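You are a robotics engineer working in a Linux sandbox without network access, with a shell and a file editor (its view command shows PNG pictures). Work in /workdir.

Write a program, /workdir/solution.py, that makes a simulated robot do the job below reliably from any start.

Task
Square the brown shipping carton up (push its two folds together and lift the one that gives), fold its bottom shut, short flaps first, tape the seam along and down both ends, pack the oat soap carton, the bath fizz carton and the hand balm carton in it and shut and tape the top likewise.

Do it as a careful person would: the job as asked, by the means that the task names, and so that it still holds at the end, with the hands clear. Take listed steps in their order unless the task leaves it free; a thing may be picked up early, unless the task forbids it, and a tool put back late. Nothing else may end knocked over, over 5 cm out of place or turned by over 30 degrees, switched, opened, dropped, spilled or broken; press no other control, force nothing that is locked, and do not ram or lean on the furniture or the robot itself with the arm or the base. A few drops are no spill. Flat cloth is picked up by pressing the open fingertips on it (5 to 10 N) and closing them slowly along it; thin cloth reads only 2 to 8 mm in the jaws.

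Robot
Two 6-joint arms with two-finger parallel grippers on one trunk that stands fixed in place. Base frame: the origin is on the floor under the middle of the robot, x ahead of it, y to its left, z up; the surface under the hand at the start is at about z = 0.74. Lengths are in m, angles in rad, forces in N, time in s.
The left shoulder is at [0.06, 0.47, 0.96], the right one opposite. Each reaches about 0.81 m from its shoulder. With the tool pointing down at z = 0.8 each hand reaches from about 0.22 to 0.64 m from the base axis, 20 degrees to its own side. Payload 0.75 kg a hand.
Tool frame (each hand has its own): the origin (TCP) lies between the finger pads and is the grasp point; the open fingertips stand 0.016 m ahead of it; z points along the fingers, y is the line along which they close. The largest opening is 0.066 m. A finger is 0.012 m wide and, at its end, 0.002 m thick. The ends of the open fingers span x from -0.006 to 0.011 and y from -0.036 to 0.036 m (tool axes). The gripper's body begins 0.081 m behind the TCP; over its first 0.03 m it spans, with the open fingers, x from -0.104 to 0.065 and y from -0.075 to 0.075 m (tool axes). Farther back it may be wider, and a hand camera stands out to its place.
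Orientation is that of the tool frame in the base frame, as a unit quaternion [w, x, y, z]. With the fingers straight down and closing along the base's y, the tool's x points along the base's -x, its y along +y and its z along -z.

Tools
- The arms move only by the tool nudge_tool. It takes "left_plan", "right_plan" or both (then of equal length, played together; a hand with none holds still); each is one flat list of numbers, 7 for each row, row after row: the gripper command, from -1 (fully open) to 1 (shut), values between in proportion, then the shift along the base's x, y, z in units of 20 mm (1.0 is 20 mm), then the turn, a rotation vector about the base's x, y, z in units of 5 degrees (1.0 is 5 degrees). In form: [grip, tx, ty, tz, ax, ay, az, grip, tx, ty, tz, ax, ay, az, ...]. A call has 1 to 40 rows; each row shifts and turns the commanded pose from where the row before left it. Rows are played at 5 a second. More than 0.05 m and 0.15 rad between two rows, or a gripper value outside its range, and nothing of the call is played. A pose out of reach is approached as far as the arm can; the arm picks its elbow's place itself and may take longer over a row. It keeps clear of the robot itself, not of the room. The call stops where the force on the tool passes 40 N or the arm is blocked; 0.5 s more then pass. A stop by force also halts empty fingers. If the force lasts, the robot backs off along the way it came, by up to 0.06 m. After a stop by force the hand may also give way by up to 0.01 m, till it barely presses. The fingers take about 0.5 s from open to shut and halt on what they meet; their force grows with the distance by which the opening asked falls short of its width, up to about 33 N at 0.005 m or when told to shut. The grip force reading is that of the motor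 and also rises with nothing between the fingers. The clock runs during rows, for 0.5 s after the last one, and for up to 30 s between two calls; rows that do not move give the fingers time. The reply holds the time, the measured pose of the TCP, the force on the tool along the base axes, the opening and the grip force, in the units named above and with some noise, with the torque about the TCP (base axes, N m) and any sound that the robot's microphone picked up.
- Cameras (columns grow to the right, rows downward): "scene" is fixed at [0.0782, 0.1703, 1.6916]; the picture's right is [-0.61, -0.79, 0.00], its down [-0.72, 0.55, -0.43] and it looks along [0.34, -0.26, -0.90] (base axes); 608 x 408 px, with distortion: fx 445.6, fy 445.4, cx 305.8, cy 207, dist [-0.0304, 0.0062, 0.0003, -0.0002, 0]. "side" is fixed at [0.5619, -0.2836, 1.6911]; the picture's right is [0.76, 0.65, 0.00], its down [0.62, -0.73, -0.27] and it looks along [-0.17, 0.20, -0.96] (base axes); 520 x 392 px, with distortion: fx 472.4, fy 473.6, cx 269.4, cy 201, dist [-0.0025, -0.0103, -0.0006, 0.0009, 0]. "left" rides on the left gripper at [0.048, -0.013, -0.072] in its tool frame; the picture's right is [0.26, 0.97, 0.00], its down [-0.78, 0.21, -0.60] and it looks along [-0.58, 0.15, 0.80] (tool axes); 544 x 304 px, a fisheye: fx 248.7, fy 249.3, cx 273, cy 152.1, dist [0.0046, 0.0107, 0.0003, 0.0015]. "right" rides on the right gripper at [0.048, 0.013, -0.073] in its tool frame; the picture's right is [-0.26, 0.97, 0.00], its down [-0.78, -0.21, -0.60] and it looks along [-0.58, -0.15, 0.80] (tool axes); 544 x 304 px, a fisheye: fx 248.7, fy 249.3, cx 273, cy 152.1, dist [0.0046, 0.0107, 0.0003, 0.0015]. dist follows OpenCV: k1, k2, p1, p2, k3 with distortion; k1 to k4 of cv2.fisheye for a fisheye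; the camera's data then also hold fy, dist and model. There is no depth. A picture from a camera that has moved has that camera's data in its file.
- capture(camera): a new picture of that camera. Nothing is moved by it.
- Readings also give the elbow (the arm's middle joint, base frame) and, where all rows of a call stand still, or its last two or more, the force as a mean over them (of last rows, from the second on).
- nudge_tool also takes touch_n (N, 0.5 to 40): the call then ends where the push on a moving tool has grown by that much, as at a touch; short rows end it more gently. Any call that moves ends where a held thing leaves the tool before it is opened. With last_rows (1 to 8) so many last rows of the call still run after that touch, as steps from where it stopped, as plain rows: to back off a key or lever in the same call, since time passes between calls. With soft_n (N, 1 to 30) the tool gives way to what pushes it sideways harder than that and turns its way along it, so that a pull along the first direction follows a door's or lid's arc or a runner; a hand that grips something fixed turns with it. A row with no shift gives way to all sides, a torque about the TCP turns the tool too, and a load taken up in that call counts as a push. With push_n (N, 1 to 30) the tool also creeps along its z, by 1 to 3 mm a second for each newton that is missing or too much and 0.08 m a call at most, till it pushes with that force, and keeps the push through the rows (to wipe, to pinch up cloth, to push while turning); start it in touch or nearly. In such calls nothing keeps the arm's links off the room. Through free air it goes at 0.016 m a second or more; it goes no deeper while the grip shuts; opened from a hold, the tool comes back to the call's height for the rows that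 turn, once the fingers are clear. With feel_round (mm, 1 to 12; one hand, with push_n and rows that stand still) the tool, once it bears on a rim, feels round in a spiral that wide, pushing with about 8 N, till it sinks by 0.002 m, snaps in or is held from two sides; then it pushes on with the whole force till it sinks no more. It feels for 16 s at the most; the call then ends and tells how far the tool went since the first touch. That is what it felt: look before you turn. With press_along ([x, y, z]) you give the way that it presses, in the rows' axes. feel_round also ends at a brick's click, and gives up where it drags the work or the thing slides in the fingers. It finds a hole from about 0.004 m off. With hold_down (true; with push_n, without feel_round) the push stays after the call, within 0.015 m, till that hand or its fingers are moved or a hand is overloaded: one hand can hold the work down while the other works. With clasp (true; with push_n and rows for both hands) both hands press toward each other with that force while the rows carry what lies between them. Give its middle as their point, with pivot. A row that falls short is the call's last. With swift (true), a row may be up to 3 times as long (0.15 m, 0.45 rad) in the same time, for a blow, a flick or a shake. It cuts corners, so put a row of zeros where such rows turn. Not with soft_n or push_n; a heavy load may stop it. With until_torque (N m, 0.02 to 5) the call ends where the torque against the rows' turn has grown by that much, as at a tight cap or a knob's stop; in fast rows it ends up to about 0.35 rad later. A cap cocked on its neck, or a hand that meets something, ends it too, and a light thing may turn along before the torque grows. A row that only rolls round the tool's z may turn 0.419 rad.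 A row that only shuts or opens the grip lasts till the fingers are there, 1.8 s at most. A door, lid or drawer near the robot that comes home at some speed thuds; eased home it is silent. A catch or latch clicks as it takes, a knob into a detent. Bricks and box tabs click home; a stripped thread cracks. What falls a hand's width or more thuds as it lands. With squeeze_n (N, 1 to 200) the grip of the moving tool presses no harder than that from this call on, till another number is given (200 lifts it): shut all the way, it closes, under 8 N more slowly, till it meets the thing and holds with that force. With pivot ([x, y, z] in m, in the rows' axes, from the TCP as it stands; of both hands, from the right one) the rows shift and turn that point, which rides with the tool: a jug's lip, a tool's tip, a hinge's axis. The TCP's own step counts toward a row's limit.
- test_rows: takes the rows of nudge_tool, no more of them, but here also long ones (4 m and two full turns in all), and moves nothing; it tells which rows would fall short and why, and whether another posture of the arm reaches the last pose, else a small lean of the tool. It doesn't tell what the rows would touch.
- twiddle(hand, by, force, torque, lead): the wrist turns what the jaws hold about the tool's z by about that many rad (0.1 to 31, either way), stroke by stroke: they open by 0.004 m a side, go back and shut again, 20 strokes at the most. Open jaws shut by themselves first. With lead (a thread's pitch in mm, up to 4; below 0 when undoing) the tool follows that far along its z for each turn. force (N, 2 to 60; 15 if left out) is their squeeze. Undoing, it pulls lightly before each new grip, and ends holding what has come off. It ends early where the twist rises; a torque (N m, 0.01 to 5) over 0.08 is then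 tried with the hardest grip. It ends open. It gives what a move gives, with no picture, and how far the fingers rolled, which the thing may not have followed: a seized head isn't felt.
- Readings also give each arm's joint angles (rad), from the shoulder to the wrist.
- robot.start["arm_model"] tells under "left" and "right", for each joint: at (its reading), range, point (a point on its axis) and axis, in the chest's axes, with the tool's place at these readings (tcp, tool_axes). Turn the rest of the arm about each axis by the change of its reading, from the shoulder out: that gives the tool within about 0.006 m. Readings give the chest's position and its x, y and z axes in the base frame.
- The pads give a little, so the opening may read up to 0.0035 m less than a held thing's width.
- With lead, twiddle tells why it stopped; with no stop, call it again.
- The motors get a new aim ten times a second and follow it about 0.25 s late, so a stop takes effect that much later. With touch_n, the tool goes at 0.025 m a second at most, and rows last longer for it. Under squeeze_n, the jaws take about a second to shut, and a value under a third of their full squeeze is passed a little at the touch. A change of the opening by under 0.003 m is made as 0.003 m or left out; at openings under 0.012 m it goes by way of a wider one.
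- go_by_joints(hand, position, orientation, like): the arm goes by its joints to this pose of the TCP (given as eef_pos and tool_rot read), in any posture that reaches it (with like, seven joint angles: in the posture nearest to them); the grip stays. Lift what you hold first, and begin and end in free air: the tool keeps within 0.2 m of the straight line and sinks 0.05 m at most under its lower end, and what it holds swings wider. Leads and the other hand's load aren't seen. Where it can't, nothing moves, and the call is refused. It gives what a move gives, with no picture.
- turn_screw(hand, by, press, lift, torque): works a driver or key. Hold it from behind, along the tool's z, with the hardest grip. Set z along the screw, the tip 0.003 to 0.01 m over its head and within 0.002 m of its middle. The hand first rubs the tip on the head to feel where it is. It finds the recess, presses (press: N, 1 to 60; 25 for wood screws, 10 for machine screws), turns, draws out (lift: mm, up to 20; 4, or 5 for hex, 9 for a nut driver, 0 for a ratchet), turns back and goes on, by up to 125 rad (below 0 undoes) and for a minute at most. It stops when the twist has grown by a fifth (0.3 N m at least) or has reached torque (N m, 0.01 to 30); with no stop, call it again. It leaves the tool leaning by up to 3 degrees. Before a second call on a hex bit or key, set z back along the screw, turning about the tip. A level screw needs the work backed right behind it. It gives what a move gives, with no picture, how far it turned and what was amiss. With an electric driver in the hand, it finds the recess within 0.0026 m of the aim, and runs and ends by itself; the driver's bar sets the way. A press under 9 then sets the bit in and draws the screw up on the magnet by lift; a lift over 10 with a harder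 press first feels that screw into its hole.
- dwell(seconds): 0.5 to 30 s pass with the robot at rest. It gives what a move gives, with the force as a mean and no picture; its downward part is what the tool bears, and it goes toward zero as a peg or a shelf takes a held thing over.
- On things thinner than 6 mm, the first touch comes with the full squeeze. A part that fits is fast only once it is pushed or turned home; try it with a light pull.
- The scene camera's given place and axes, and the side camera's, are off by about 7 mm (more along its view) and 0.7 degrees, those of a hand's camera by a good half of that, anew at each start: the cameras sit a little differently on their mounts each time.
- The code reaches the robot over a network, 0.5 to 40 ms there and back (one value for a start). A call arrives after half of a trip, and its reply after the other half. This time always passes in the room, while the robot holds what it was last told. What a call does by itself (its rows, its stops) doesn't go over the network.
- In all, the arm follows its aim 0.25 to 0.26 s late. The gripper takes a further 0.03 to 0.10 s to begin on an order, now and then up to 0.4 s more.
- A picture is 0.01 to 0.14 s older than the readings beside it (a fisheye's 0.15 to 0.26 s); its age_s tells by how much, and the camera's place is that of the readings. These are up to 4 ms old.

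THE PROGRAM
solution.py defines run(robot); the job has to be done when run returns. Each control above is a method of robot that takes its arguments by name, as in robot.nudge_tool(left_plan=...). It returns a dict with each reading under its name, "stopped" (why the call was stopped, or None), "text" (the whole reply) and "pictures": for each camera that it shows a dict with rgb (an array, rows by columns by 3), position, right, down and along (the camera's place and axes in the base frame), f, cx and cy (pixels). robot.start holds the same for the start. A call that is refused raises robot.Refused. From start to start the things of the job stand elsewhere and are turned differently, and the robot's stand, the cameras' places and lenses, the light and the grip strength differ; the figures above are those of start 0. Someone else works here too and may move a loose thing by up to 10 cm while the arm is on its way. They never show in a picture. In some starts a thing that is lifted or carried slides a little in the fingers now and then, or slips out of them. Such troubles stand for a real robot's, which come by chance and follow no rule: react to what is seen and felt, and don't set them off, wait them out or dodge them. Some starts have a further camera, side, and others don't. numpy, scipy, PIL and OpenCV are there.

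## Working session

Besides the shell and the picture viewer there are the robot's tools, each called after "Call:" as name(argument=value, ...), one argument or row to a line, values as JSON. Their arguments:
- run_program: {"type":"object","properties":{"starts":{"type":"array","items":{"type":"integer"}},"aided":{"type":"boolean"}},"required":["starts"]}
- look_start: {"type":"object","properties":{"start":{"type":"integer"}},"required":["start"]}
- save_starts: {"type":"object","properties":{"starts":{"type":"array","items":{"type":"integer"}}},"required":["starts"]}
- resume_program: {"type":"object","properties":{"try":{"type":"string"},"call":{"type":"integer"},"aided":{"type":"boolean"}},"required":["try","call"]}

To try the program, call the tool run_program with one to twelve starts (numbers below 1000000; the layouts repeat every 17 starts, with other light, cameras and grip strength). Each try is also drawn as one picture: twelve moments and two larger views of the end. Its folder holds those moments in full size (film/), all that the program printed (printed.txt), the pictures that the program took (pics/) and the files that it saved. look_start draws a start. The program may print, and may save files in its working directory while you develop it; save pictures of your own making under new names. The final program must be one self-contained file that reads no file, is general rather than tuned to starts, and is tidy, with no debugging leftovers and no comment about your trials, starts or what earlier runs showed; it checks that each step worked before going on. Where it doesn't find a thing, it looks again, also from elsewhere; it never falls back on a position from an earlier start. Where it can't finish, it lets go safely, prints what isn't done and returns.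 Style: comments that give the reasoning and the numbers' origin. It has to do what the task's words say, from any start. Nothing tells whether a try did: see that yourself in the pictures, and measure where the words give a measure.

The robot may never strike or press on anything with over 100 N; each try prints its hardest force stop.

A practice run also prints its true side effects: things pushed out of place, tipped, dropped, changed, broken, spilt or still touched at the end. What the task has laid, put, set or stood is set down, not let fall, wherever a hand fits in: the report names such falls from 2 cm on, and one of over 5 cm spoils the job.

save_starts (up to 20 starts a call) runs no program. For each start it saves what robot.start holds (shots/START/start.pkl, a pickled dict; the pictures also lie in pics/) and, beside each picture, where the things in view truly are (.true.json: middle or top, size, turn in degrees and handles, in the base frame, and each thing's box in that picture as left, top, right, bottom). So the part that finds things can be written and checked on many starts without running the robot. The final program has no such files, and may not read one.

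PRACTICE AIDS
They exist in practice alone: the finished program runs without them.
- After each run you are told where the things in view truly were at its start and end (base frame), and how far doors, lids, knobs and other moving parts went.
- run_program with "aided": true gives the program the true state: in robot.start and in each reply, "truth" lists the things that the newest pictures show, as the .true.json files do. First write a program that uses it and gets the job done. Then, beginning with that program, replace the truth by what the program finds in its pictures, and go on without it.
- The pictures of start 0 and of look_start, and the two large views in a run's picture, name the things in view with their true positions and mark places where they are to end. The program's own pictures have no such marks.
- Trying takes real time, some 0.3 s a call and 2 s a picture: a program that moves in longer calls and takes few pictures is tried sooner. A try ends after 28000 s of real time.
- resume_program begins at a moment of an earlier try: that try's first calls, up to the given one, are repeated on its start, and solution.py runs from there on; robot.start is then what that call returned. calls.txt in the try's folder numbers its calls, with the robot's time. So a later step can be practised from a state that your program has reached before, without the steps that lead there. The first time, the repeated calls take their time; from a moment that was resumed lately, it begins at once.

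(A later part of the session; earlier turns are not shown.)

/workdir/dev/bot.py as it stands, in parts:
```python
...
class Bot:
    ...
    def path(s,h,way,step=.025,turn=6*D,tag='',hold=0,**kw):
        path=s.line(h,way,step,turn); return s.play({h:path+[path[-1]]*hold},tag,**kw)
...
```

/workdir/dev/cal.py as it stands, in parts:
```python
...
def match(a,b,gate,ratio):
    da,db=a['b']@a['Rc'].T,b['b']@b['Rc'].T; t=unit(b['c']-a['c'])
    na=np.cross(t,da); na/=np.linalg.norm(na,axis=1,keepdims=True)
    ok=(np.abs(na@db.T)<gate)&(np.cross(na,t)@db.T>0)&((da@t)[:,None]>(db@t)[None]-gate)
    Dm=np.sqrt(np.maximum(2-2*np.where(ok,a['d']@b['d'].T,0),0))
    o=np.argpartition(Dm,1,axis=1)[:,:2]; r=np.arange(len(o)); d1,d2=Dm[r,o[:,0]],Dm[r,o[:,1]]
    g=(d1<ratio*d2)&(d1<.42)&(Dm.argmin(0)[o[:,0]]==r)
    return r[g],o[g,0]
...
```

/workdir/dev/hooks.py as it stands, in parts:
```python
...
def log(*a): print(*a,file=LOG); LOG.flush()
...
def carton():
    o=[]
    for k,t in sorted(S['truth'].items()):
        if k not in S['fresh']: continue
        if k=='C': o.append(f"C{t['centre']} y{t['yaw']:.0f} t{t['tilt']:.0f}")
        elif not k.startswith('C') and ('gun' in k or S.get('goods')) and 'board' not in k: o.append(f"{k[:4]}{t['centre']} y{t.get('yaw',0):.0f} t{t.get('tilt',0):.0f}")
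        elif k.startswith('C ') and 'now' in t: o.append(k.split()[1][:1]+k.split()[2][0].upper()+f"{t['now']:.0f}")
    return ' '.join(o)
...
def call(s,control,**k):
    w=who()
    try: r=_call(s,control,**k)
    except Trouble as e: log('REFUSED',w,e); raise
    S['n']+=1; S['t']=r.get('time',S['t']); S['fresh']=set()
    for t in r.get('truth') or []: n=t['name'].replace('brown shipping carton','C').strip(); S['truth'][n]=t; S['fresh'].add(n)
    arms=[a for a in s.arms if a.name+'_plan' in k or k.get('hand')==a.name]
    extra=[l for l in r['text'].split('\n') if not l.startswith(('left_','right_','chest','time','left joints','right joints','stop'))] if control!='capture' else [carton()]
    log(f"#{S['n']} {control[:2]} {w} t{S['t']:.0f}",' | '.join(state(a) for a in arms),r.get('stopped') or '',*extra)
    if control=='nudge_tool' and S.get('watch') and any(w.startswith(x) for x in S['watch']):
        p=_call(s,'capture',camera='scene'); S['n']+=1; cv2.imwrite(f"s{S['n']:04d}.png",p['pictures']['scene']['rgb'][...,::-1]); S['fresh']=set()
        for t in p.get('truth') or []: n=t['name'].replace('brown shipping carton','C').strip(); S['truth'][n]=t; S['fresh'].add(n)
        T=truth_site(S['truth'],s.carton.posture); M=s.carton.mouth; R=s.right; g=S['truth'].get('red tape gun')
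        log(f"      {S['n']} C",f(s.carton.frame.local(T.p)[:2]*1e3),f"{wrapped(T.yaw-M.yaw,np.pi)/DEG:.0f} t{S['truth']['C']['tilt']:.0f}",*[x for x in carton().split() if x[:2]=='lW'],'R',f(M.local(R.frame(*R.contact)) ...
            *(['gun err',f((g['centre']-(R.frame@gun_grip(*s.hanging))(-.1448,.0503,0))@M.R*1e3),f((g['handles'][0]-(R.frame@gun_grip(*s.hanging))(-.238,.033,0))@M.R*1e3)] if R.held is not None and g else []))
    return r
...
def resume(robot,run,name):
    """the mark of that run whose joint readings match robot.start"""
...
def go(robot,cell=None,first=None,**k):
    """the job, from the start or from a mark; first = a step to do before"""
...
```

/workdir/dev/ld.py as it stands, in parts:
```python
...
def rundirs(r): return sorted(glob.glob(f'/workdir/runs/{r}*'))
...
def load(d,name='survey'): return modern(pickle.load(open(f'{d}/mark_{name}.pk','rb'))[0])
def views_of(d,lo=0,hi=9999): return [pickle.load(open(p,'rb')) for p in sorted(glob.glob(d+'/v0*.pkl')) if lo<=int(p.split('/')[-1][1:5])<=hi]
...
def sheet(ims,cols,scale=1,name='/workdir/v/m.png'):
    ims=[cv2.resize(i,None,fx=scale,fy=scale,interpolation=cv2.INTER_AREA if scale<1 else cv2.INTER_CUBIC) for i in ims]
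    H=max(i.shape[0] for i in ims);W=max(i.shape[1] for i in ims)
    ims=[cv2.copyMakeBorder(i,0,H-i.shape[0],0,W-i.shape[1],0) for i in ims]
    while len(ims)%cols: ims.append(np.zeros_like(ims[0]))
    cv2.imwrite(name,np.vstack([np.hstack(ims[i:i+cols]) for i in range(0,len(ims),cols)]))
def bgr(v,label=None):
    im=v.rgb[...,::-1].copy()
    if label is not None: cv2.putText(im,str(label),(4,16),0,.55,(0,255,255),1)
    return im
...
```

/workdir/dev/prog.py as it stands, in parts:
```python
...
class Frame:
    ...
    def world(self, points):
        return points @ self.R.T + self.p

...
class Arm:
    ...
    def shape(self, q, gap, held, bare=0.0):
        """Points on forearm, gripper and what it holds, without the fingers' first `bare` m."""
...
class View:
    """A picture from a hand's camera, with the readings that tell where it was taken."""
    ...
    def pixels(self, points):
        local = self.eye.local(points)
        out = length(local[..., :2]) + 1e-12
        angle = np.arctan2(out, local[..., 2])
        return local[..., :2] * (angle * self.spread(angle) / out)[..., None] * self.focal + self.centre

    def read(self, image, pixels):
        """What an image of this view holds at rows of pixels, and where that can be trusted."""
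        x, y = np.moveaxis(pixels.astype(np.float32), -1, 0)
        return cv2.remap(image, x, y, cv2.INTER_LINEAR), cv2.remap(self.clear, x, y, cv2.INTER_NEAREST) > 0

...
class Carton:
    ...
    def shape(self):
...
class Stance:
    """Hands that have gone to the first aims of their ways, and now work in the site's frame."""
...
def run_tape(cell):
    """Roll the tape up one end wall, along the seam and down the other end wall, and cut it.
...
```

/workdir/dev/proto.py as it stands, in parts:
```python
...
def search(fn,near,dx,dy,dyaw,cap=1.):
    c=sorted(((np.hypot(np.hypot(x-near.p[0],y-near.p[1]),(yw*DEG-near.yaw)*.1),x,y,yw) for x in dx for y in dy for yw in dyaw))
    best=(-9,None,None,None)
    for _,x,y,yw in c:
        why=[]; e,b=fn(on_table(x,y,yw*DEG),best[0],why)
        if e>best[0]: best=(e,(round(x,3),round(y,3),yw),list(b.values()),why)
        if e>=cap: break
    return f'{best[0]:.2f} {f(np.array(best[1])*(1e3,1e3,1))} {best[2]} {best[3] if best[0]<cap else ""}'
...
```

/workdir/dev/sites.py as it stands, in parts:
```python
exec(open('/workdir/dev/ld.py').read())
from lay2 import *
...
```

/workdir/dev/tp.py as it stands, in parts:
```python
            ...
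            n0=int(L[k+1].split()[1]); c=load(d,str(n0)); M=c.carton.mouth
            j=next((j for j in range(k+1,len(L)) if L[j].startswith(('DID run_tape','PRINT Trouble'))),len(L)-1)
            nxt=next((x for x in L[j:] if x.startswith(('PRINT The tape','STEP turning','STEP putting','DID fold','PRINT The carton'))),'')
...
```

```bash
cd /workdir && for s in 110 102 116; do n=$(grep "run_tape:1951" runs/083_start$s/log.txt | tail -1 | cut -d' ' -f1 | tr -d '#'); echo == $s; W=130 ./sf 083_start$s $((n)) $((n+19)) | sed 's/nu //; s/ t[0-9]* / /' | grep -v fetch; done;  W=130 ./sf 083_start111 1365 1384 | sed 's/nu //; s/ t[0-9]* / /' | grep -v fetch
```

```text
== 110
#734 run_tape:1951 l[364 -125 850] e[1 0 4][0 1 1] F[2 -5 26] w66 | r[546 -247 970] e[1 0 -3][0 0 0] F[4 1 -5] w22 
#735 run_tape:1952 r[544 -247 972] e[-2 -1 -1][0 0 0] F[4 2 -4] w22 
#736 run_tape:1952 r[544 -248 973] e[0 -1 0][0 0 0] F[3 1 -4] w22 
#737 lead:1935 r[518 -228 978] e[0 -2 1][0 -1 1] F[8 -2 -3] w22  heard: rip
#738 bear:503 r[518 -228 979] e[0 -2 1][0 -1 1] F[6 -3 -5] w22 
#739 lead:1935 r[518 -225 1.032] e[0 6 9][1 -1 0] F[4 -2 -2] w22  heard: rip, rip
#740 lead:1935 r[524 -228 1.053] e[-6 12 10][2 0 0] F[-3 0 -5] w22 
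#741 lead:1935 r[502 -211 1.044] e[-3 6 1][1 0 0] F[4 1 -3] w22 
#742 lead:1938 r[506 -217 1.047] e[1 0 5][1 0 0] F[-2 -2 -5] w22 
#743 lead:1935 l[364 -125 851] e[0 0 4][0 0 0] F[1 -3 11] w66 
#744 lead:1935 r[506 -219 1.038] e[0 -4 0][0 0 0] F[1 0 3] w22 
#745 bear:503 r[509 -220 1.038] e[5 -3 -1][0 0 0] F[2 0 8] w22 
#746 bear:503 r[509 -220 1.037] e[5 -3 -1][0 0 0] F[3 -1 9] w22 
#747 lead:1935 r[467 -186 1.037] e[1 1 -1][1 0 0] F[2 0 6] w22  heard: rip, rip
#748 lead:1935 l[363 -124 882] e[-1 2 -4][1 0 0] F[0 -1 -2] w66 
#749 lead:1935 l[463 -046 907] e[2 3 2][0 0 0] F[-4 4 0] w49 
#750 lead:1935 r[393 -131 1.037] e[-2 2 -1][1 1 0] F[3 1 5] w22  heard: rip, rip, rip
#751 lead:1935 l[429 -114 852] e[-2 -2 6][0 0 0] F[3 -3 20] w49 
#752 bear:503 l[429 -112 852] e[-2 1 6][0 0 0] F[-2 2 14] w49 
#753 lead:1935 r[268 -036 1.022] e[2 -1 1][0 0 1] F[-1 -1 3] w22  heard: rip
== 102
#781 run_tape:1951 l[370 -118 851] e[7 1 5][0 0 0] F[6 -8 28] w66 | r[548 -234 973] e[0 1 -3][0 0 0] F[4 1 -4] w22 
#782 run_tape:1952 r[549 -236 976] e[1 -1 -1][0 0 0] F[4 2 -5] w22 
#783 run_tape:1952 r[548 -235 977] e[-1 2 1][0 0 0] F[5 1 -5] w22 
#784 lead:1935 r[520 -218 982] e[-2 -1 2][0 0 1] F[8 -2 -5] w23  heard: rip
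#785 lead:1935 r[520 -215 1.030] e[-2 4 4][1 0 1] F[4 -2 -6] w23  heard: rip
#786 lead:1935 r[526 -217 1.057] e[-7 12 11][2 0 0] F[-2 0 -5] w22 
#787 lead:1935 r[502 -200 1.048] e[-7 6 2][1 1 0] F[4 1 -4] w22 
#788 lead:1938 r[509 -210 1.053] e[3 -2 7][1 0 0] F[-3 -1 -5] w22 
#789 lead:1935 l[370 -117 852] e[6 2 5][0 0 0] F[3 -4 10] w66 
#790 lead:1935 r[510 -211 1.041] e[2 -6 0][0 1 0] F[0 0 5] w22  heard: rip
#791 bear:503 r[512 -211 1.041] e[4 -5 -1][0 1 -1] F[1 0 8] w22 
#792 lead:1935 r[469 -178 1.040] e[0 1 -1][1 1 0] F[3 0 5] w22  heard: rip, rip
#793 bear:503 r[469 -178 1.040] e[0 1 -1][1 1 0] F[3 0 6] w22 
#794 lead:1935 l[363 -117 883] e[0 2 -3][1 1 0] F[1 1 -2] w66 
#795 lead:1935 l[460 -038 906] e[2 2 1][0 -1 0] F[-4 4 0] w50 
#796 lead:1935 r[394 -123 1.040] e[-1 1 -2][1 1 0] F[2 0 4] w22  heard: rip, rip, rip
#797 bear:503 r[394 -123 1.040] e[-1 1 -2][1 1 0] F[3 2 5] w22 
#798 lead:1935 l[429 -107 853] e[-1 -3 7][0 0 0] F[3 -3 22] w50 
#799 bear:503 l[428 -104 853] e[-1 1 7][1 0 -0] F[-3 4 12] w50 
#800 lead:1935 r[267 -031 1.023] e[3 -1 -1][1 0 1] F[-2 -1 5] w22  heard: rip
== 116
#789 run_tape:1951 l[362 -122 850] e[3 -2 3][0 0 -0] F[5 -9 29] w66 | r[544 -237 971] e[-3 -1 -4][0 1 0] F[4 1 -4] w22 
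#790 run_tape:1952 r[544 -236 976] e[2 2 0][0 -1 0] F[3 1 -4] w22 
#791 run_tape:1952 r[544 -239 976] e[-2 -1 0][0 0 0] F[0 0 -6] w22 
#792 lead:1935 r[516 -217 981] e[-3 1 1][0 0 1] F[7 -1 -5] w23  heard: rip
#793 bear:503 r[513 -215 981] e[-7 2 1][0 0 1] F[7 -1 -4] w23 
#794 lead:1935 r[514 -213 1.029] e[-7 6 4][0 0 1] F[5 -2 -5] w23  heard: rip
#795 lead:1935 r[521 -217 1.056] e[-9 14 11][2 1 -1] F[-2 -1 -6] w22 
#796 lead:1935 r[497 -200 1.046] e[-8 7 1][0 1 0] F[4 1 -4] w22 
#797 lead:1938 r[506 -210 1.051] e[2 -2 6][1 0 0] F[-2 0 -5] w22 
#798 lead:1935 l[361 -121 850] e[2 -1 4][0 -1 0] F[2 -5 11] w66 
#799 lead:1935 r[506 -211 1.043] e[1 -5 2][0 1 0] F[0 -1 4] w22  heard: rip
#800 bear:503 r[507 -212 1.042] e[2 -5 1][0 1 0] F[0 -2 7] w22 
#801 lead:1935 r[466 -179 1.042] e[0 -1 1][1 1 0] F[3 1 6] w22  heard: rip, rip
#802 lead:1935 l[360 -119 882] e[0 1 -4][1 0 0] F[0 0 -2] w66 
#803 lead:1935 l[459 -041 906] e[3 2 2][0 -1 0] F[-4 2 0] w49 
#804 lead:1935 r[391 -123 1.041] e[-3 -1 1][0 1 -1] F[2 2 4] w22  heard: rip, rip, rip
#805 bear:503 r[391 -123 1.041] e[-2 0 1][0 1 -1] F[2 1 5] w22 
#806 lead:1935 l[426 -109 852] e[-1 -2 6][0 -1 0] F[1 -1 20] w49 
#807 bear:503 l[424 -107 852] e[-2 0 6][0 -1 -1] F[-1 2 13] w49 
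#808 lead:1935 r[267 -029 1.025] e[1 -3 1][0 0 0] F[0 -1 3] w22  heard: rip
#1365 lead:1935 r[505 -211 978] e[-2 1 0][0 0 1] F[7 -1 -5] w23  heard: rip
#1366 bear:503 r[503 -211 979] e[-3 2 1][0 0 1] F[7 -1 -4] w23 
#1367 lead:1935 r[502 -209 1.028] e[-4 6 5][1 -1 1] F[5 -2 -4] w23  heard: rip
#1368 lead:1935 r[507 -212 1.051] e[-10 13 8][2 0 0] F[-2 -1 -5] w22  heard: rip
#1369 lead:1935 r[484 -195 1.044] e[-7 8 1][1 0 0] F[4 2 -4] w22 
#1370 lead:1938 r[492 -204 1.048] e[3 -1 4][0 0 -0] F[-2 -2 -5] w22 
#1371 lead:1935 l[354 -118 851] e[11 6 5][0 0 1] F[3 0 10] w66 
#1372 lead:1935 r[493 -206 1.038] e[2 -4 -1][0 0 0] F[1 1 6] w22 
#1373 bear:503 r[495 -206 1.038] e[4 -2 -1][1 0 -1] F[2 0 6] w22 
#1374 lead:1935 r[452 -177 1.037] e[1 -1 -2][1 0 0] F[3 1 4] w22  heard: rip, rip
#1375 bear:503 r[452 -177 1.037] e[1 0 -2][1 0 0] F[2 0 6] w22 
#1376 lead:1935 l[341 -123 884] e[-2 0 -2][1 0 0] F[0 -1 -1] w66 
#1377 lead:1935 l[436 -038 907] e[1 3 3][0 -1 0] F[-2 3 0] w49 
#1378 lead:1935 r[374 -124 1.036] e[-2 -1 -3][0 1 0] F[2 0 5] w22  heard: rip
#1379 bear:503 r[374 -124 1.036] e[-2 0 -3][1 1 0] F[2 0 5] w22 
#1380 lead:1935 l[408 -109 853] e[-1 -2 6][0 0 0] F[-2 2 19] w49 
#1381 bear:503 l[407 -107 853] e[-2 0 6][0 0 -0] F[2 -2 13] w49 
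#1382 lead:1935 r[246 -038 1.018] e[4 -3 -2][0 0 1] F[-2 -1 4] w22  heard: snap, rip
#1383 lead:1935 r[200 -007 970] e[3 -6 -6][0 0 0] F[0 -1 2] w22 
#1384 bear:503 r[199 -007 968] e[3 -6 -7][0 0 0] F[-1 -1 2] w22 
```

```bash
cd /workdir && python3 - <<'E'
import glob,re
for d in sorted(glob.glob('runs/083_*')+glob.glob('runs/069_*')+glob.glob('runs/067_*')):
    L=open(d+'/log.txt').read().split('\n'); out=[]
    for k,l in enumerate(L):
        if ' tuck:' in l and not any(' tuck:' in x for x in L[k+1:k+3]) and 'w6' in l:
            j=next((j for j in range(k+1,min(k+40,len(L))) if L[j].startswith('   find')),None)
            if j is None: continue
            caps=' '.join(x for x in L[k:j] if ' ca ' in x)
            e='B' if 'bottom up' in L[j] else 'T'
            t=[(re.findall(r' %s%s(-?\d+)'%(s,e),caps) or ['?'])[-1] for s in 'lr']
            m=re.search(r'found ([\d.]+).*flaps \[(\d+) (\d+)',L[j])
            if m: out.append(f"{e} {t[0]}/{t[1]} est {m[2]}/{m[3]} ({m[1]})")
    print(d[5:],' | '.join(out))
E
```

```text
067_start1 
067_start10 B 93/92 est 91/95 (0.66) | T 91/89 est 88/85 (0.69)
067_start11 B 89/88 est 88/89 (0.73)
067_start12 B 92/92 est 91/91 (0.78) | T 90/88 est 87/85 (0.72)
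067_start14 B 92/91 est 100/92 (0.66) | T 90/89 est 87/89 (0.68)
067_start16 B 87/92 est 85/94 (0.70)
067_start3 B 92/92 est 94/93 (0.72) | T 91/90 est 88/88 (0.65)
067_start4 B 89/90 est 89/87 (0.62) | T 89/90 est 86/88 (0.65)
067_start5 B 91/90 est 90/89 (0.76)
067_start6 B 88/89 est 86/89 (0.72)
067_start7 B 91/93 est 97/92 (0.73) | T 88/88 est 86/85 (0.75)
067_start9 B 90/89 est 89/91 (0.65)
069_start1 B 90/89 est 89/88 (0.81) | T 63/90 est 88/91 (0.61) | T 68/92 est 70/91 (0.69) | T 69/98 est 69/96 (0.69) | T 69/98 est 68/97 (0.74) | T 69/98 est 70/86 (0.63) | T 70/98 est 85/95 (0.63) | T 70/98 est 88/97 (0.68) | T 71/98 est 70/98 (0.69) | T 71/99 est 71/97 (0.74) | T 72/99 est 76/85 (0.66)
069_start11 B 90/90 est 88/89 (0.64) | T 89/86 est 86/86 (0.70)
069_start12 B 91/89 est 91/89 (0.73) | T 88/86 est 83/84 (0.70) | T 92/92 est 89/95 (0.69)
069_start15 B 92/91 est 90/91 (0.74) | T 90/88 est 85/87 (0.71)
069_start16 B 88/92 est 91/90 (0.60) | T 87/87 est 83/84 (0.65)
069_start5 B 90/92 est 89/90 (0.71) | T 90/88 est 88/85 (0.65)
069_start6 B 92/91 est 90/89 (0.71) | T 89/86 est 86/88 (0.65)
069_start9 B 92/92 est 90/92 (0.69)
083_start102 B 91/89 est 94/88 (0.69) | T 91/92 est 88/95 (0.70)
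083_start103 B 92/91 est 91/91 (0.77) | T 89/90 est 87/87 (0.70)
083_start104 B 89/90 est 89/89 (0.78)
083_start105 B 92/90 est 95/89 (0.74) | T 91/89 est 89/94 (0.71)
083_start106 B 90/93 est 94/94 (0.69)
083_start109 B 90/91 est 89/91 (0.72) | T 91/91 est 89/91 (0.70)
083_start110 B 93/92 est 91/90 (0.67) | T 89/87 est 84/96 (0.72)
083_start111 B 93/92 est 91/94 (0.78) | T 93/91 est 83/89 (0.60) | T 97/96 est 80/101 (0.62) | T 100/99 est 85/77 (0.60)
083_start112 B 95/94 est 93/92 (0.72)
083_start115 B 91/92 est 88/90 (0.70) | T 92/92 est 89/90 (0.74)
083_start116 B 91/92 est 91/91 (0.73) | T 89/90 est 87/88 (0.79)
083_start117 B 90/88 est 93/88 (0.73) | T 90/88 est 88/87 (0.76) | T 93/92 est 89/90 (0.70)
```

```bash
cd /workdir && ls runs/083_start111/mark_* | sed 's/.*mark_//; s/.pk//' | sort -n | tr '\n' ' '; sed -i "s/\[x for x in carton().split() if x\[:2\]=='lW'\]/[x for x in carton().split() if x[:2] in ('lW','bT','fT','lT','rT')]/" dev/hooks.py; cat > solution.py <<'E'
import sys; sys.path.insert(0,'/workdir/dev')
from hooks import *
def part(cell):
    n=[0]; sm=Stance.move
    def mv(s,ways,**k):
        r=sm(s,ways,**k); n[0]+=1
        View(cell,cell.left)
        if n[0]>13: raise SystemExit
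        return r
    Stance.move=mv
    prog.run_tape(cell)
def run(robot):
    cell=resume(robot,'083_start111','*')
    go(robot,cell,first=part,stop=lambda what,name,cell: what!='first',patience=0,watch=['lead','bear'],goods=1)
E
grep -A1 "DID fetch_gun" runs/083_start111/log.txt
```

```text
69 121 173 227 261 282 323 360 368 431 481 527 531 558 598 602 630 670 674 785 799 829 855 914 924 946 996 1026 1081 1117 1165 1183 1241 1277 1329 1356 1397 1433 1482 1502 1559 DID fetch_gun
MARK 282 call 282
--
DID fetch_gun
MARK 855 call 855
--
DID fetch_gun
MARK 1026 call 1026
--
DID fetch_gun
MARK 1183 call 1183
--
DID fetch_gun
MARK 1356 call 1356
--
DID fetch_gun
MARK 1502 call 1502
```

Call:
resume_program(
  try="083_start111",
  call=855,
  aided=true,
)

```text
start 111: the program ran to its end; ended at 1287 s after 66 calls; force stops 0; side effects: carton front top is still touched; ct gun is still touched; picture: runs/084_start111/film.png
truly, at the start (base frame, m): brown shipping carton middle [0.43, -0.189, 0.742], turned -95.0 degrees; oat soap carton middle [0.419, 0.216, 0.764], turned 149.0 degrees; brown shipping carton inside top [0.386, -0.185, 0.818], turned -95.0 degrees; bath fizz carton middle [0.364, 0.153, 0.768], turned 149.0 degrees; hand balm carton middle [0.327, 0.082, 0.765], turned 149.0 degrees; brown shipping carton left bottom flap middle [0.349, -0.146, 0.748], turned to 0.0 degrees (shut 90.0, open 0.0); brown shipping carton front bottom flap middle [0.342, -0.181, 0.742], turned to 0.0 degrees (shut 90.0, open 0.0); green work board middle [0.369, 0.152, 0.744], turned 149.0 degrees; brown shipping carton left wall middle [0.433, -0.154, 0.748], turned to 2.0 degrees (shut 90.0, open 0.0); brown shipping carton back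 bottom flap middle [0.327, -0.33, 0.751], turned to 0.0 degrees (shut 90.0, open 0.0); brown shipping carton left top flap middle [0.518, -0.162, 0.748], turned to 0.0 degrees (shut 90.0, open 0.0); brown shipping carton back wall middle [0.416, -0.339, 0.751], turned to 178.0 degrees (shut 90.0, open 0.0); brown shipping carton front top flap middle [0.518, -0.198, 0.742], turned to 0.0 degrees (shut 90.0, open 0.0); brown shipping carton back top flap middle [0.504, -0.347, 0.751], turned to 0.0 degrees (shut 90.0, open 0.0); carton leaflet middle [0.692, -0.198, 0.873], turned -106.0 degrees
truly, at the end (base frame, m): brown shipping carton middle [0.433, -0.092, 0.792], turned -36.0 degrees; oat soap carton middle [0.385, -0.114, 0.762], turned -127.0 degrees; brown shipping carton inside top [0.388, -0.155, 0.748], turned -36.0 degrees; bath fizz carton middle [0.422, -0.157, 0.766], turned -126.0 degrees; hand balm carton middle [0.39, -0.155, 0.8], turned -124.0 degrees; brown shipping carton front top flap middle [0.41, -0.123, 0.842], turned to 91.0 degrees (shut 90.0, open 0.0); red tape gun middle [0.22, -0.045, 0.965], turned -40.0 degrees; brown shipping carton left top flap middle [0.328, -0.112, 0.831], turned to 101.8 degrees (shut 90.0, open 0.0); brown shipping carton back top flap middle [0.366, -0.187, 0.842], turned to 91.1 degrees (shut 90.0, open 0.0); brown shipping carton right top flap middle [0.449, -0.199, 0.83], turned to 104.0 degrees (shut 90.0, open 0.0); brown shipping carton front bottom flap middle [0.41, -0.123, 0.742], turned to 90.0 degrees (shut 90.0, open 0.0); brown shipping carton left wall middle [0.297, -0.09, 0.792], turned to 89.6 degrees (shut 90.0, open 0.0); brown shipping carton right wall middle [0.479, -0.22, 0.792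], turned to 89.6 degrees (shut 90.0, open 0.0); brown shipping carton left bottom flap middle [0.328, -0.112, 0.745], turned to 89.7 degrees (shut 90.0, open 0.0); brown shipping carton back wall middle [0.344, -0.218, 0.792], turned to 90.4 degrees (shut 90.0, open 0.0); brown shipping carton back bottom flap middle [0.366, -0.187, 0.742], turned to 90.0 degrees (shut 90.0, open 0.0)
truly, parts that move: brown shipping carton left bottom flap turns from 90 (shut) to 0 (open) degrees: 0 at the start, 0 to 160.7 on the way, 89.7 at the end; brown shipping carton front bottom flap turns from 90 (shut) to 0 (open) degrees: 0 at the start, 0 to 91.1 on the way, 90 at the end; brown shipping carton left wall turns from 90 (shut) to 0 (open) degrees: 2 at the start, 2 to 135 on the way, 89.6 at the end; brown shipping carton back bottom flap turns from 90 (shut) to 0 (open) degrees: 0 at the start, 0 to 90.9 on the way, 90 at the end; brown shipping carton left top flap turns from 90 (shut) to 0 (open) degrees: 0 at the start, -0.4 to 166.7 on the way, 101.8 at the end; brown shipping carton back wall turns from 90 (shut) to 0 (open) degrees: 178 at the start, 45 to 178 on the way, 90.4 at the end; brown shipping carton front top flap turns from 90 (shut) to 0 (open) degrees: 0 at the start, 0 to 91 on the way, 91 at the end; brown shipping carton back top flap turns from 90 (shut) to 0 (open) degrees: 0 at the start, -2.7 to 91.2 on the way, 91.1 at the end
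stopped at 921
calls 921 t 1287 wall 1303
```

```bash
cd /workdir && grep -v " go \|init" runs/084_start111/log.txt | sed 's/nu //; s/ t[0-9]* / /; s/ -0\([] ]\)/ 0\1/g; s/0\.\([0-9][0-9][0-9]\)/\1/g' | cut -c1-200 | tail -42; cd dev; cat > a.py <<'E'
exec(open('/workdir/dev/ld.py').read())
d='/workdir/runs/084_start111'
S_=sorted(glob.glob(d+'/s0*.png'))
ims=[]
for p in S_[4:16]:
    im=cv2.imread(p)[130:330,200:440].copy(); im=cv2.resize(im,None,fx=1.7,fy=1.7,interpolation=cv2.INTER_CUBIC); cv2.putText(im,p[-8:-4],(4,16),0,.55,(0,255,255),1); ims.append(im)
V=views_of(d,880,999)
sheet(ims[-8:]+[bgr(v,v.n)[:,60:468] for v in V[-8:]],4,1)
E
python3 a.py
```

```text
resume /workdir/runs/083_start111/mark_855.pk 0.0
STEP first part wall 1133s
   grip [48.8 0.3 0.7 1.7]
#862 mv:6 l[365 -123 850] e[8 5 4][0 0 1] F[4 -4 26] w66 | r[546 -240 974] e[-1 -1 -3][-0 0 0] F[4 1 -5] w22 
#865 run_tape:1952 r[545 -239 977] e[1 0 0][-0 0 0] F[4 2 -5] w22 
#866 mv:6 r[516 -218 983] e[-2 3 2][0 0 1] F[6 -1 -4] w23  heard: rip
#869 bear:503 r[514 -216 983] e[-5 6 2][0 0 1] F[7 -2 -3] w23 
      870 C [0 -4] 0 bT91 fT91 lT102 lW90 rT104 R [107 2 -46] [7 3 -3] L [-36 8 6] [2 1 27] gun err [3 -11 0] [-7 -10 -3]
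#871 mv:6 r[512 -213 1.034] e[-7 12 8][1 0 1] F[3 -2 -3] w23  heard: rip
#874 mv:6 r[519 -218 1.056] e[-10 15 9][1 0 0] F[-3 -1 -6] w22 
#877 mv:6 r[497 -202 1.048] e[-6 9 2][1 0 0] F[3 2 -3] w22 
#880 lead:1938 r[505 -212 1.052] e[3 -1 5][1 0 -0] F[-4 -2 -4] w22 
      881 C [0 -4] 0 bT91 fT91 lT102 lW90 rT104 R [97 1 22] [-2 -4 -4] L [-36 8 6] [2 0 26] gun err [-0 -12 -4] [0 -10 -4]
#882 mv:6 l[365 -123 851] e[8 5 4][0 0 1] F[2 -1 14] w66 
#885 mv:6 r[505 -213 1.040] e[1 -5 -2][-0 1 0] F[1 0 4] w22 
#888 bear:503 r[507 -213 1.040] e[4 -3 -3][0 0 0] F[1 0 6] w22 
      889 C [0 -4] 0 bT91 fT91 lT102 lW90 rT104 R [99 0 11] [1 1 6] L [-37 8 6] [2 1 14] gun err [-1 -12 -4] [1 -9 -3]
#890 mv:6 r[464 -181 1.039] e[-0 1 -4][0 0 0] F[3 0 4] w22 
#893 bear:503 r[464 -181 1.039] e[-0 2 -4][1 0 0] F[2 0 6] w22 
      894 C [0 -4] 0 bT91 fT91 lT102 lW90 rT104 R [44 1 10] [1 1 6] L [-37 8 6] [2 0 12] gun err [-1 -12 -3] [1 -7 -3]
#895 mv:6 l[357 -126 883] e[0 2 -3][1 0 0] F[-0 -1 -1] w66 
#898 mv:6 l[454 -047 906] e[3 1 1][0 -1 0] F[-3 2 0] w50 
#901 mv:6 r[388 -127 1.038] e[-3 2 -5][1 1 0] F[3 1 4] w22  heard: snap
#904 bear:503 r[388 -127 1.038] e[-2 3 -5][1 1 0] F[2 1 6] w22 
      905 C [0 -4] 0 bT91 fT91 lT102 lW90 rT104 R [-51 1 9] [1 2 6] L [-8 122 61] [-1 1 0] gun err [-2 -13 -2] [1 -6 -2]
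#906 mv:6 l[421 -116 853] e[-2 -3 7][-0 0 0] F[1 -3 21] w50 
#909 bear:503 l[420 -113 853] e[-3 0 7][1 0 -1] F[-2 2 12] w50 
      910 C [0 -4] 0 bT91 fT91 lT102 lW90 rT104 R [-51 0 9] [1 2 5] L [3 49 8] [-3 1 12] gun err [-1 -12 -2] [1 -6 -2]
#911 mv:6 r[260 -037 1.020] e[3 -1 -4][0 0 1] F[-0 -2 4] w22 
#912 mv:6 r[214 -004 970] e[2 -2 -7][-0 0 0] F[0 -3 2] w22 
#915 bear:503 r[213 -003 969] e[3 -1 -9][-0 0 1] F[-0 0 4] w22 
      916 C [0 -4] 0 bT91 fT91 lT102 lW90 rT104 R [-85 0 5] [-0 0 4] L [3 49 8] [-2 0 12] gun err [2 -12 2] [1 -4 -1]
#917 bear:503 r[213 -003 968] e[2 -1 -9][0 0 0] F[-1 2 4] w22 
      918 C [0 -4] 0 bT91 fT91 lT102 lW90 rT104 R [-86 1 4] [-2 1 4] L [3 49 8] [-2 0 11] gun err [2 -12 1] [1 -3 -1]
#919 mv:6 r[200 005 966] e[2 -3 -13][0 0 0] F[2 -3 1] w22 
```

View /workdir/v/m.png

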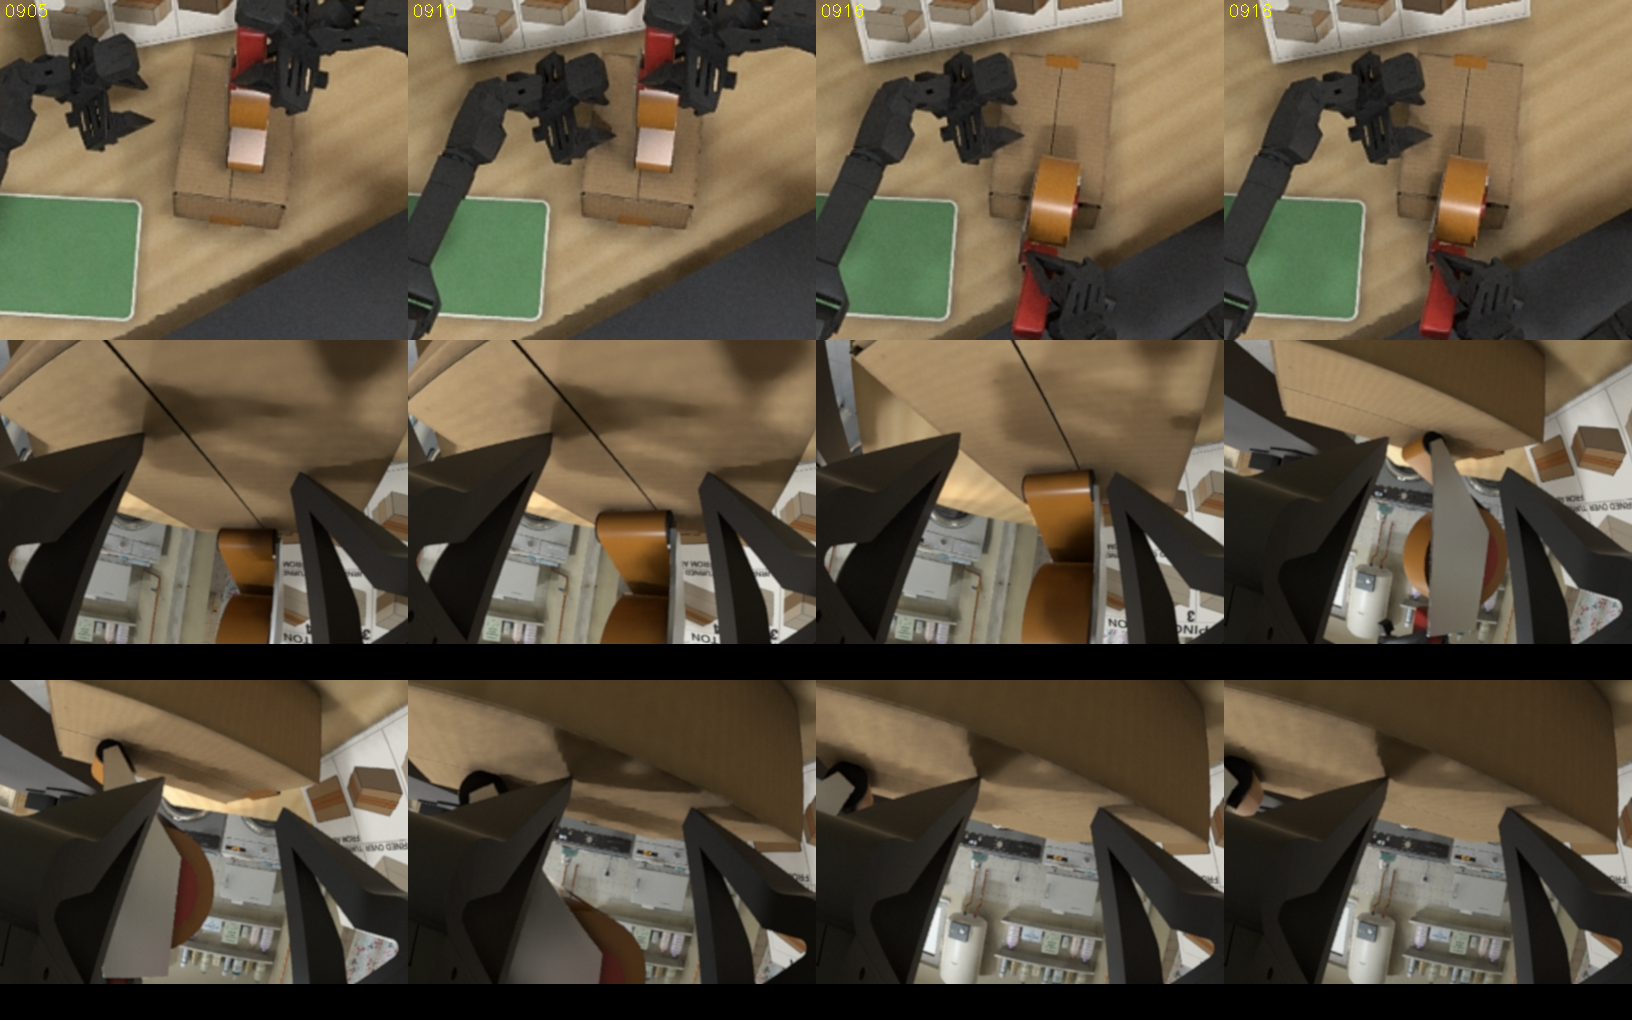

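```bash
cd /workdir/dev; cat tq.py | head -30; cat ../src/30_camera.py | sed -n 1,75p
```

```text
"""tq.py run start mark: one taping stroke, in the mouth's frame (roller place estimated from tip, error, force)"""
from ld import *
import re
def stroke(d,n0,both=False):
    L=open(d+'/log.txt').read().split('\n'); c=load(d,str(n0)); M=c.carton.mouth
    k=next(k for k,l in enumerate(L) if l.startswith(f'MARK {n0} '))
    for l in L[k+1:]:
        if l.startswith(('DID','PRINT Trouble')): print(l[:150]); break
        if l.startswith('PRINT'): print(l[:150]); continue
        if not re.match(r'#\d+ nu (lead|run_tape|bear)',l): continue
        o=l.split()[0]+' '+l.split()[2].split(':')[0][:4]
        for m in re.finditer(r'([lr])\[([^\]]*)\] e\[([^\]]*)\]\[([^\]]*)\] F\[([^\]]*)\] w(\d+)',l):
            t,e,r,F=(np.array(x.split(),float) for x in m.groups()[1:5])
            o+=f" {m[1]}{f(M.local(t)*1e3)} e{f(e@M.R)} r{f(r@M.R)} F{f(F@M.R)} w{m[6]}"
        print(o.replace('-0 ','0 ').replace('-0]','0]'),l[m.end():].strip()[:70])
if __name__=='__main__':
    for a in sys.argv[2:]:
        s,n=a.split('/'); print('==',a); stroke(rundirs(f'{sys.argv[1]}_start{s}')[0],int(n))
# ======================================================================================
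# The hand cameras and their calibration
# ======================================================================================

class View:
    """A picture from a hand's camera, with the readings that tell where it was taken."""

    def __init__(self, rig, arm, rest=2):
        rig.move({arm: arm.aim}, rest=rest)  # the picture is up to 0.26 s older than the readings
        picture = rig.call("capture", camera=arm.name)["pictures"][arm.name]
        self.arm, self.rgb, self.dist = arm, picture["rgb"], picture["dist"]
        self.focal, self.centre = vec(picture["f"], picture["fy"]), vec(picture["cx"], picture["cy"])
        self.angles, self.residue, self.gap = arm.angles, arm.residue, arm.gap
        self.place()
        self.develop()

    def develop(self):
        """Colours as logarithms, which shadows only shift, and a mask without the robot."""
        rgb = cv2.GaussianBlur(self.rgb.astype(np.float32), (0, 0), 0.8)
        red, green, blue = np.moveaxis(np.log(rgb + 12), -1, 0)
        # Wood, card and tape differ only in warmth; tint is whatever leads off that line.
        self.warmth = red - blue
        self.tint = red - green - 0.43 * self.warmth
        self.tones = np.dstack([(red + green + blue) / 3, 2.5 * self.warmth, 3 * self.tint])
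        grey = (np.abs(self.tint) < 0.12) & (np.abs(self.warmth) < 0.2)
        dark = (rgb.max(-1) < np.where(grey, 105, 45)).astype(np.uint8)
        robot = cv2.morphologyEx(dark, cv2.MORPH_OPEN, np.ones((5, 5), np.uint8))
        self.clear = 1 - cv2.dilate(robot, np.ones((7, 7), np.uint8))

    def place(self):
        errors = self.arm.errors
        hand, mount = self.arm.links(self.angles + errors[:6])[0], MOUNT[self.arm.name]
        self.hand = Frame(hand.p + self.residue, hand.R)
        self.eye = self.hand @ Frame(mount.p + errors[6:9], turned(errors[9:12]) @ mount.R)

    def spread(self, angle):
        """The fisheye's distortion factor at an angle off its axis."""
        return 1 + sum(k * angle ** (2 * n + 2) for n, k in enumerate(self.dist))

    def pixels(self, points):
        local = self.eye.local(points)
        out = length(local[..., :2]) + 1e-12
        angle = np.arctan2(out, local[..., 2])
        return local[..., :2] * (angle * self.spread(angle) / out)[..., None] * self.focal + self.centre

    def read(self, image, pixels):
        """What an image of this view holds at rows of pixels, and where that can be trusted."""
        x, y = np.moveaxis(pixels.astype(np.float32), -1, 0)
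        return cv2.remap(image, x, y, cv2.INTER_LINEAR), cv2.remap(self.clear, x, y, cv2.INTER_NEAREST) > 0

    def bearings(self, pixels):
        """Unit rays in the camera's own axes."""
        flat = (pixels - self.centre) / self.focal
        angle = out = length(flat) + 1e-12
        for _ in range(6):
            angle = out / self.spread(angle)
        return np.concatenate([flat * (np.sin(angle) / out)[..., None], np.cos(angle)[..., None]], -1)


def looking(arm, eye, target, roll=0.0):
    """The aim that puts a hand's camera at `eye` with `target` in view above the fingers."""
    mount = MOUNT[arm.name]
    sight = mount.R @ vec(0, -np.sin(14 * DEG), np.cos(14 * DEG))
    R = axes_from(target - eye, Rz(roll * DEG) @ -X - Z / 2) @ axes_from(sight, X).T
    return Aim(eye - R @ mount.p, R, WIDEST)


def features(views):
    """SIFT features of one camera's views, except on the fingers, which are dark in them all."""
    lit = np.percentile([v.rgb.max(-1) for v in views], 80, axis=0) > 95
    mask = cv2.erode(lit.astype(np.uint8), np.ones((9, 9), np.uint8))
    sift = cv2.SIFT_create(1500, contrastThreshold=0.015, enable_precise_upscale=True)
    found = []
    for view in views:
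        points, looks = sift.detectAndCompute(cv2.cvtColor(view.rgb, cv2.COLOR_RGB2GRAY), mask)
```

```bash
cd /workdir/dev; cat > tv.py <<'E'
"""tv.py runs: the tape seen from above after each taping, rectified"""
from ld import *
import re
def views_all(d,lo,hi):
    o=[]
    for p in sorted(glob.glob(d+'/v*.pkl')):
        n=int(re.search(r'v(\d+)_',p.split('/')[-1])[1])
        if lo<=n<=hi: o.append(pickle.load(open(p,'rb')))
    return o
def unroll(v,M):
    s=np.arange(-.19,.19,.001); w=np.arange(-.08,.08,.001)
    u=np.clip(s,-END,END); z=CARD/2-(np.abs(s)-np.abs(u))
    P=np.stack(np.broadcast_arrays(u[None],w[::-1,None],z[None]),-1)
    im=v.read(v.rgb,v.pixels(M.world(P.reshape(-1,3))).reshape(*P.shape[:2],2))[0][...,::-1].copy()
    im[79:81,::6]=(255,0,0); return im
if __name__=='__main__':
  ims=[]
  for r in sys.argv[1:]:
    for d in rundirs(r):
        L=open(d+'/log.txt').read().split('\n')
        marks=[int(l.split()[1]) for l in L if re.match(r'MARK \d+ ',l)]
        for k,l in enumerate(L):
            if l.startswith('DID run_tape'):
                n=int(L[k+1].split()[1]); later=[m for m in marks if m>n]
                if len(later)<2: continue
                c=load(d,str(later[0])); V=views_all(d,later[0]+1,later[1])[:2]
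                if len(V)<2: continue
                im=np.hstack([unroll(V[0],c.carton.mouth)[:,:190],unroll(V[1],c.carton.mouth)[:,190:]])
                cv2.putText(im,d.split('start')[1]+' '+c.carton.posture[:1]+str(n),(4,16),0,.5,(0,255,255),1); ims.append(im)
  sheet(ims,4,1)
E
python3 tv.py 083 069
```

```text
(no output)
```

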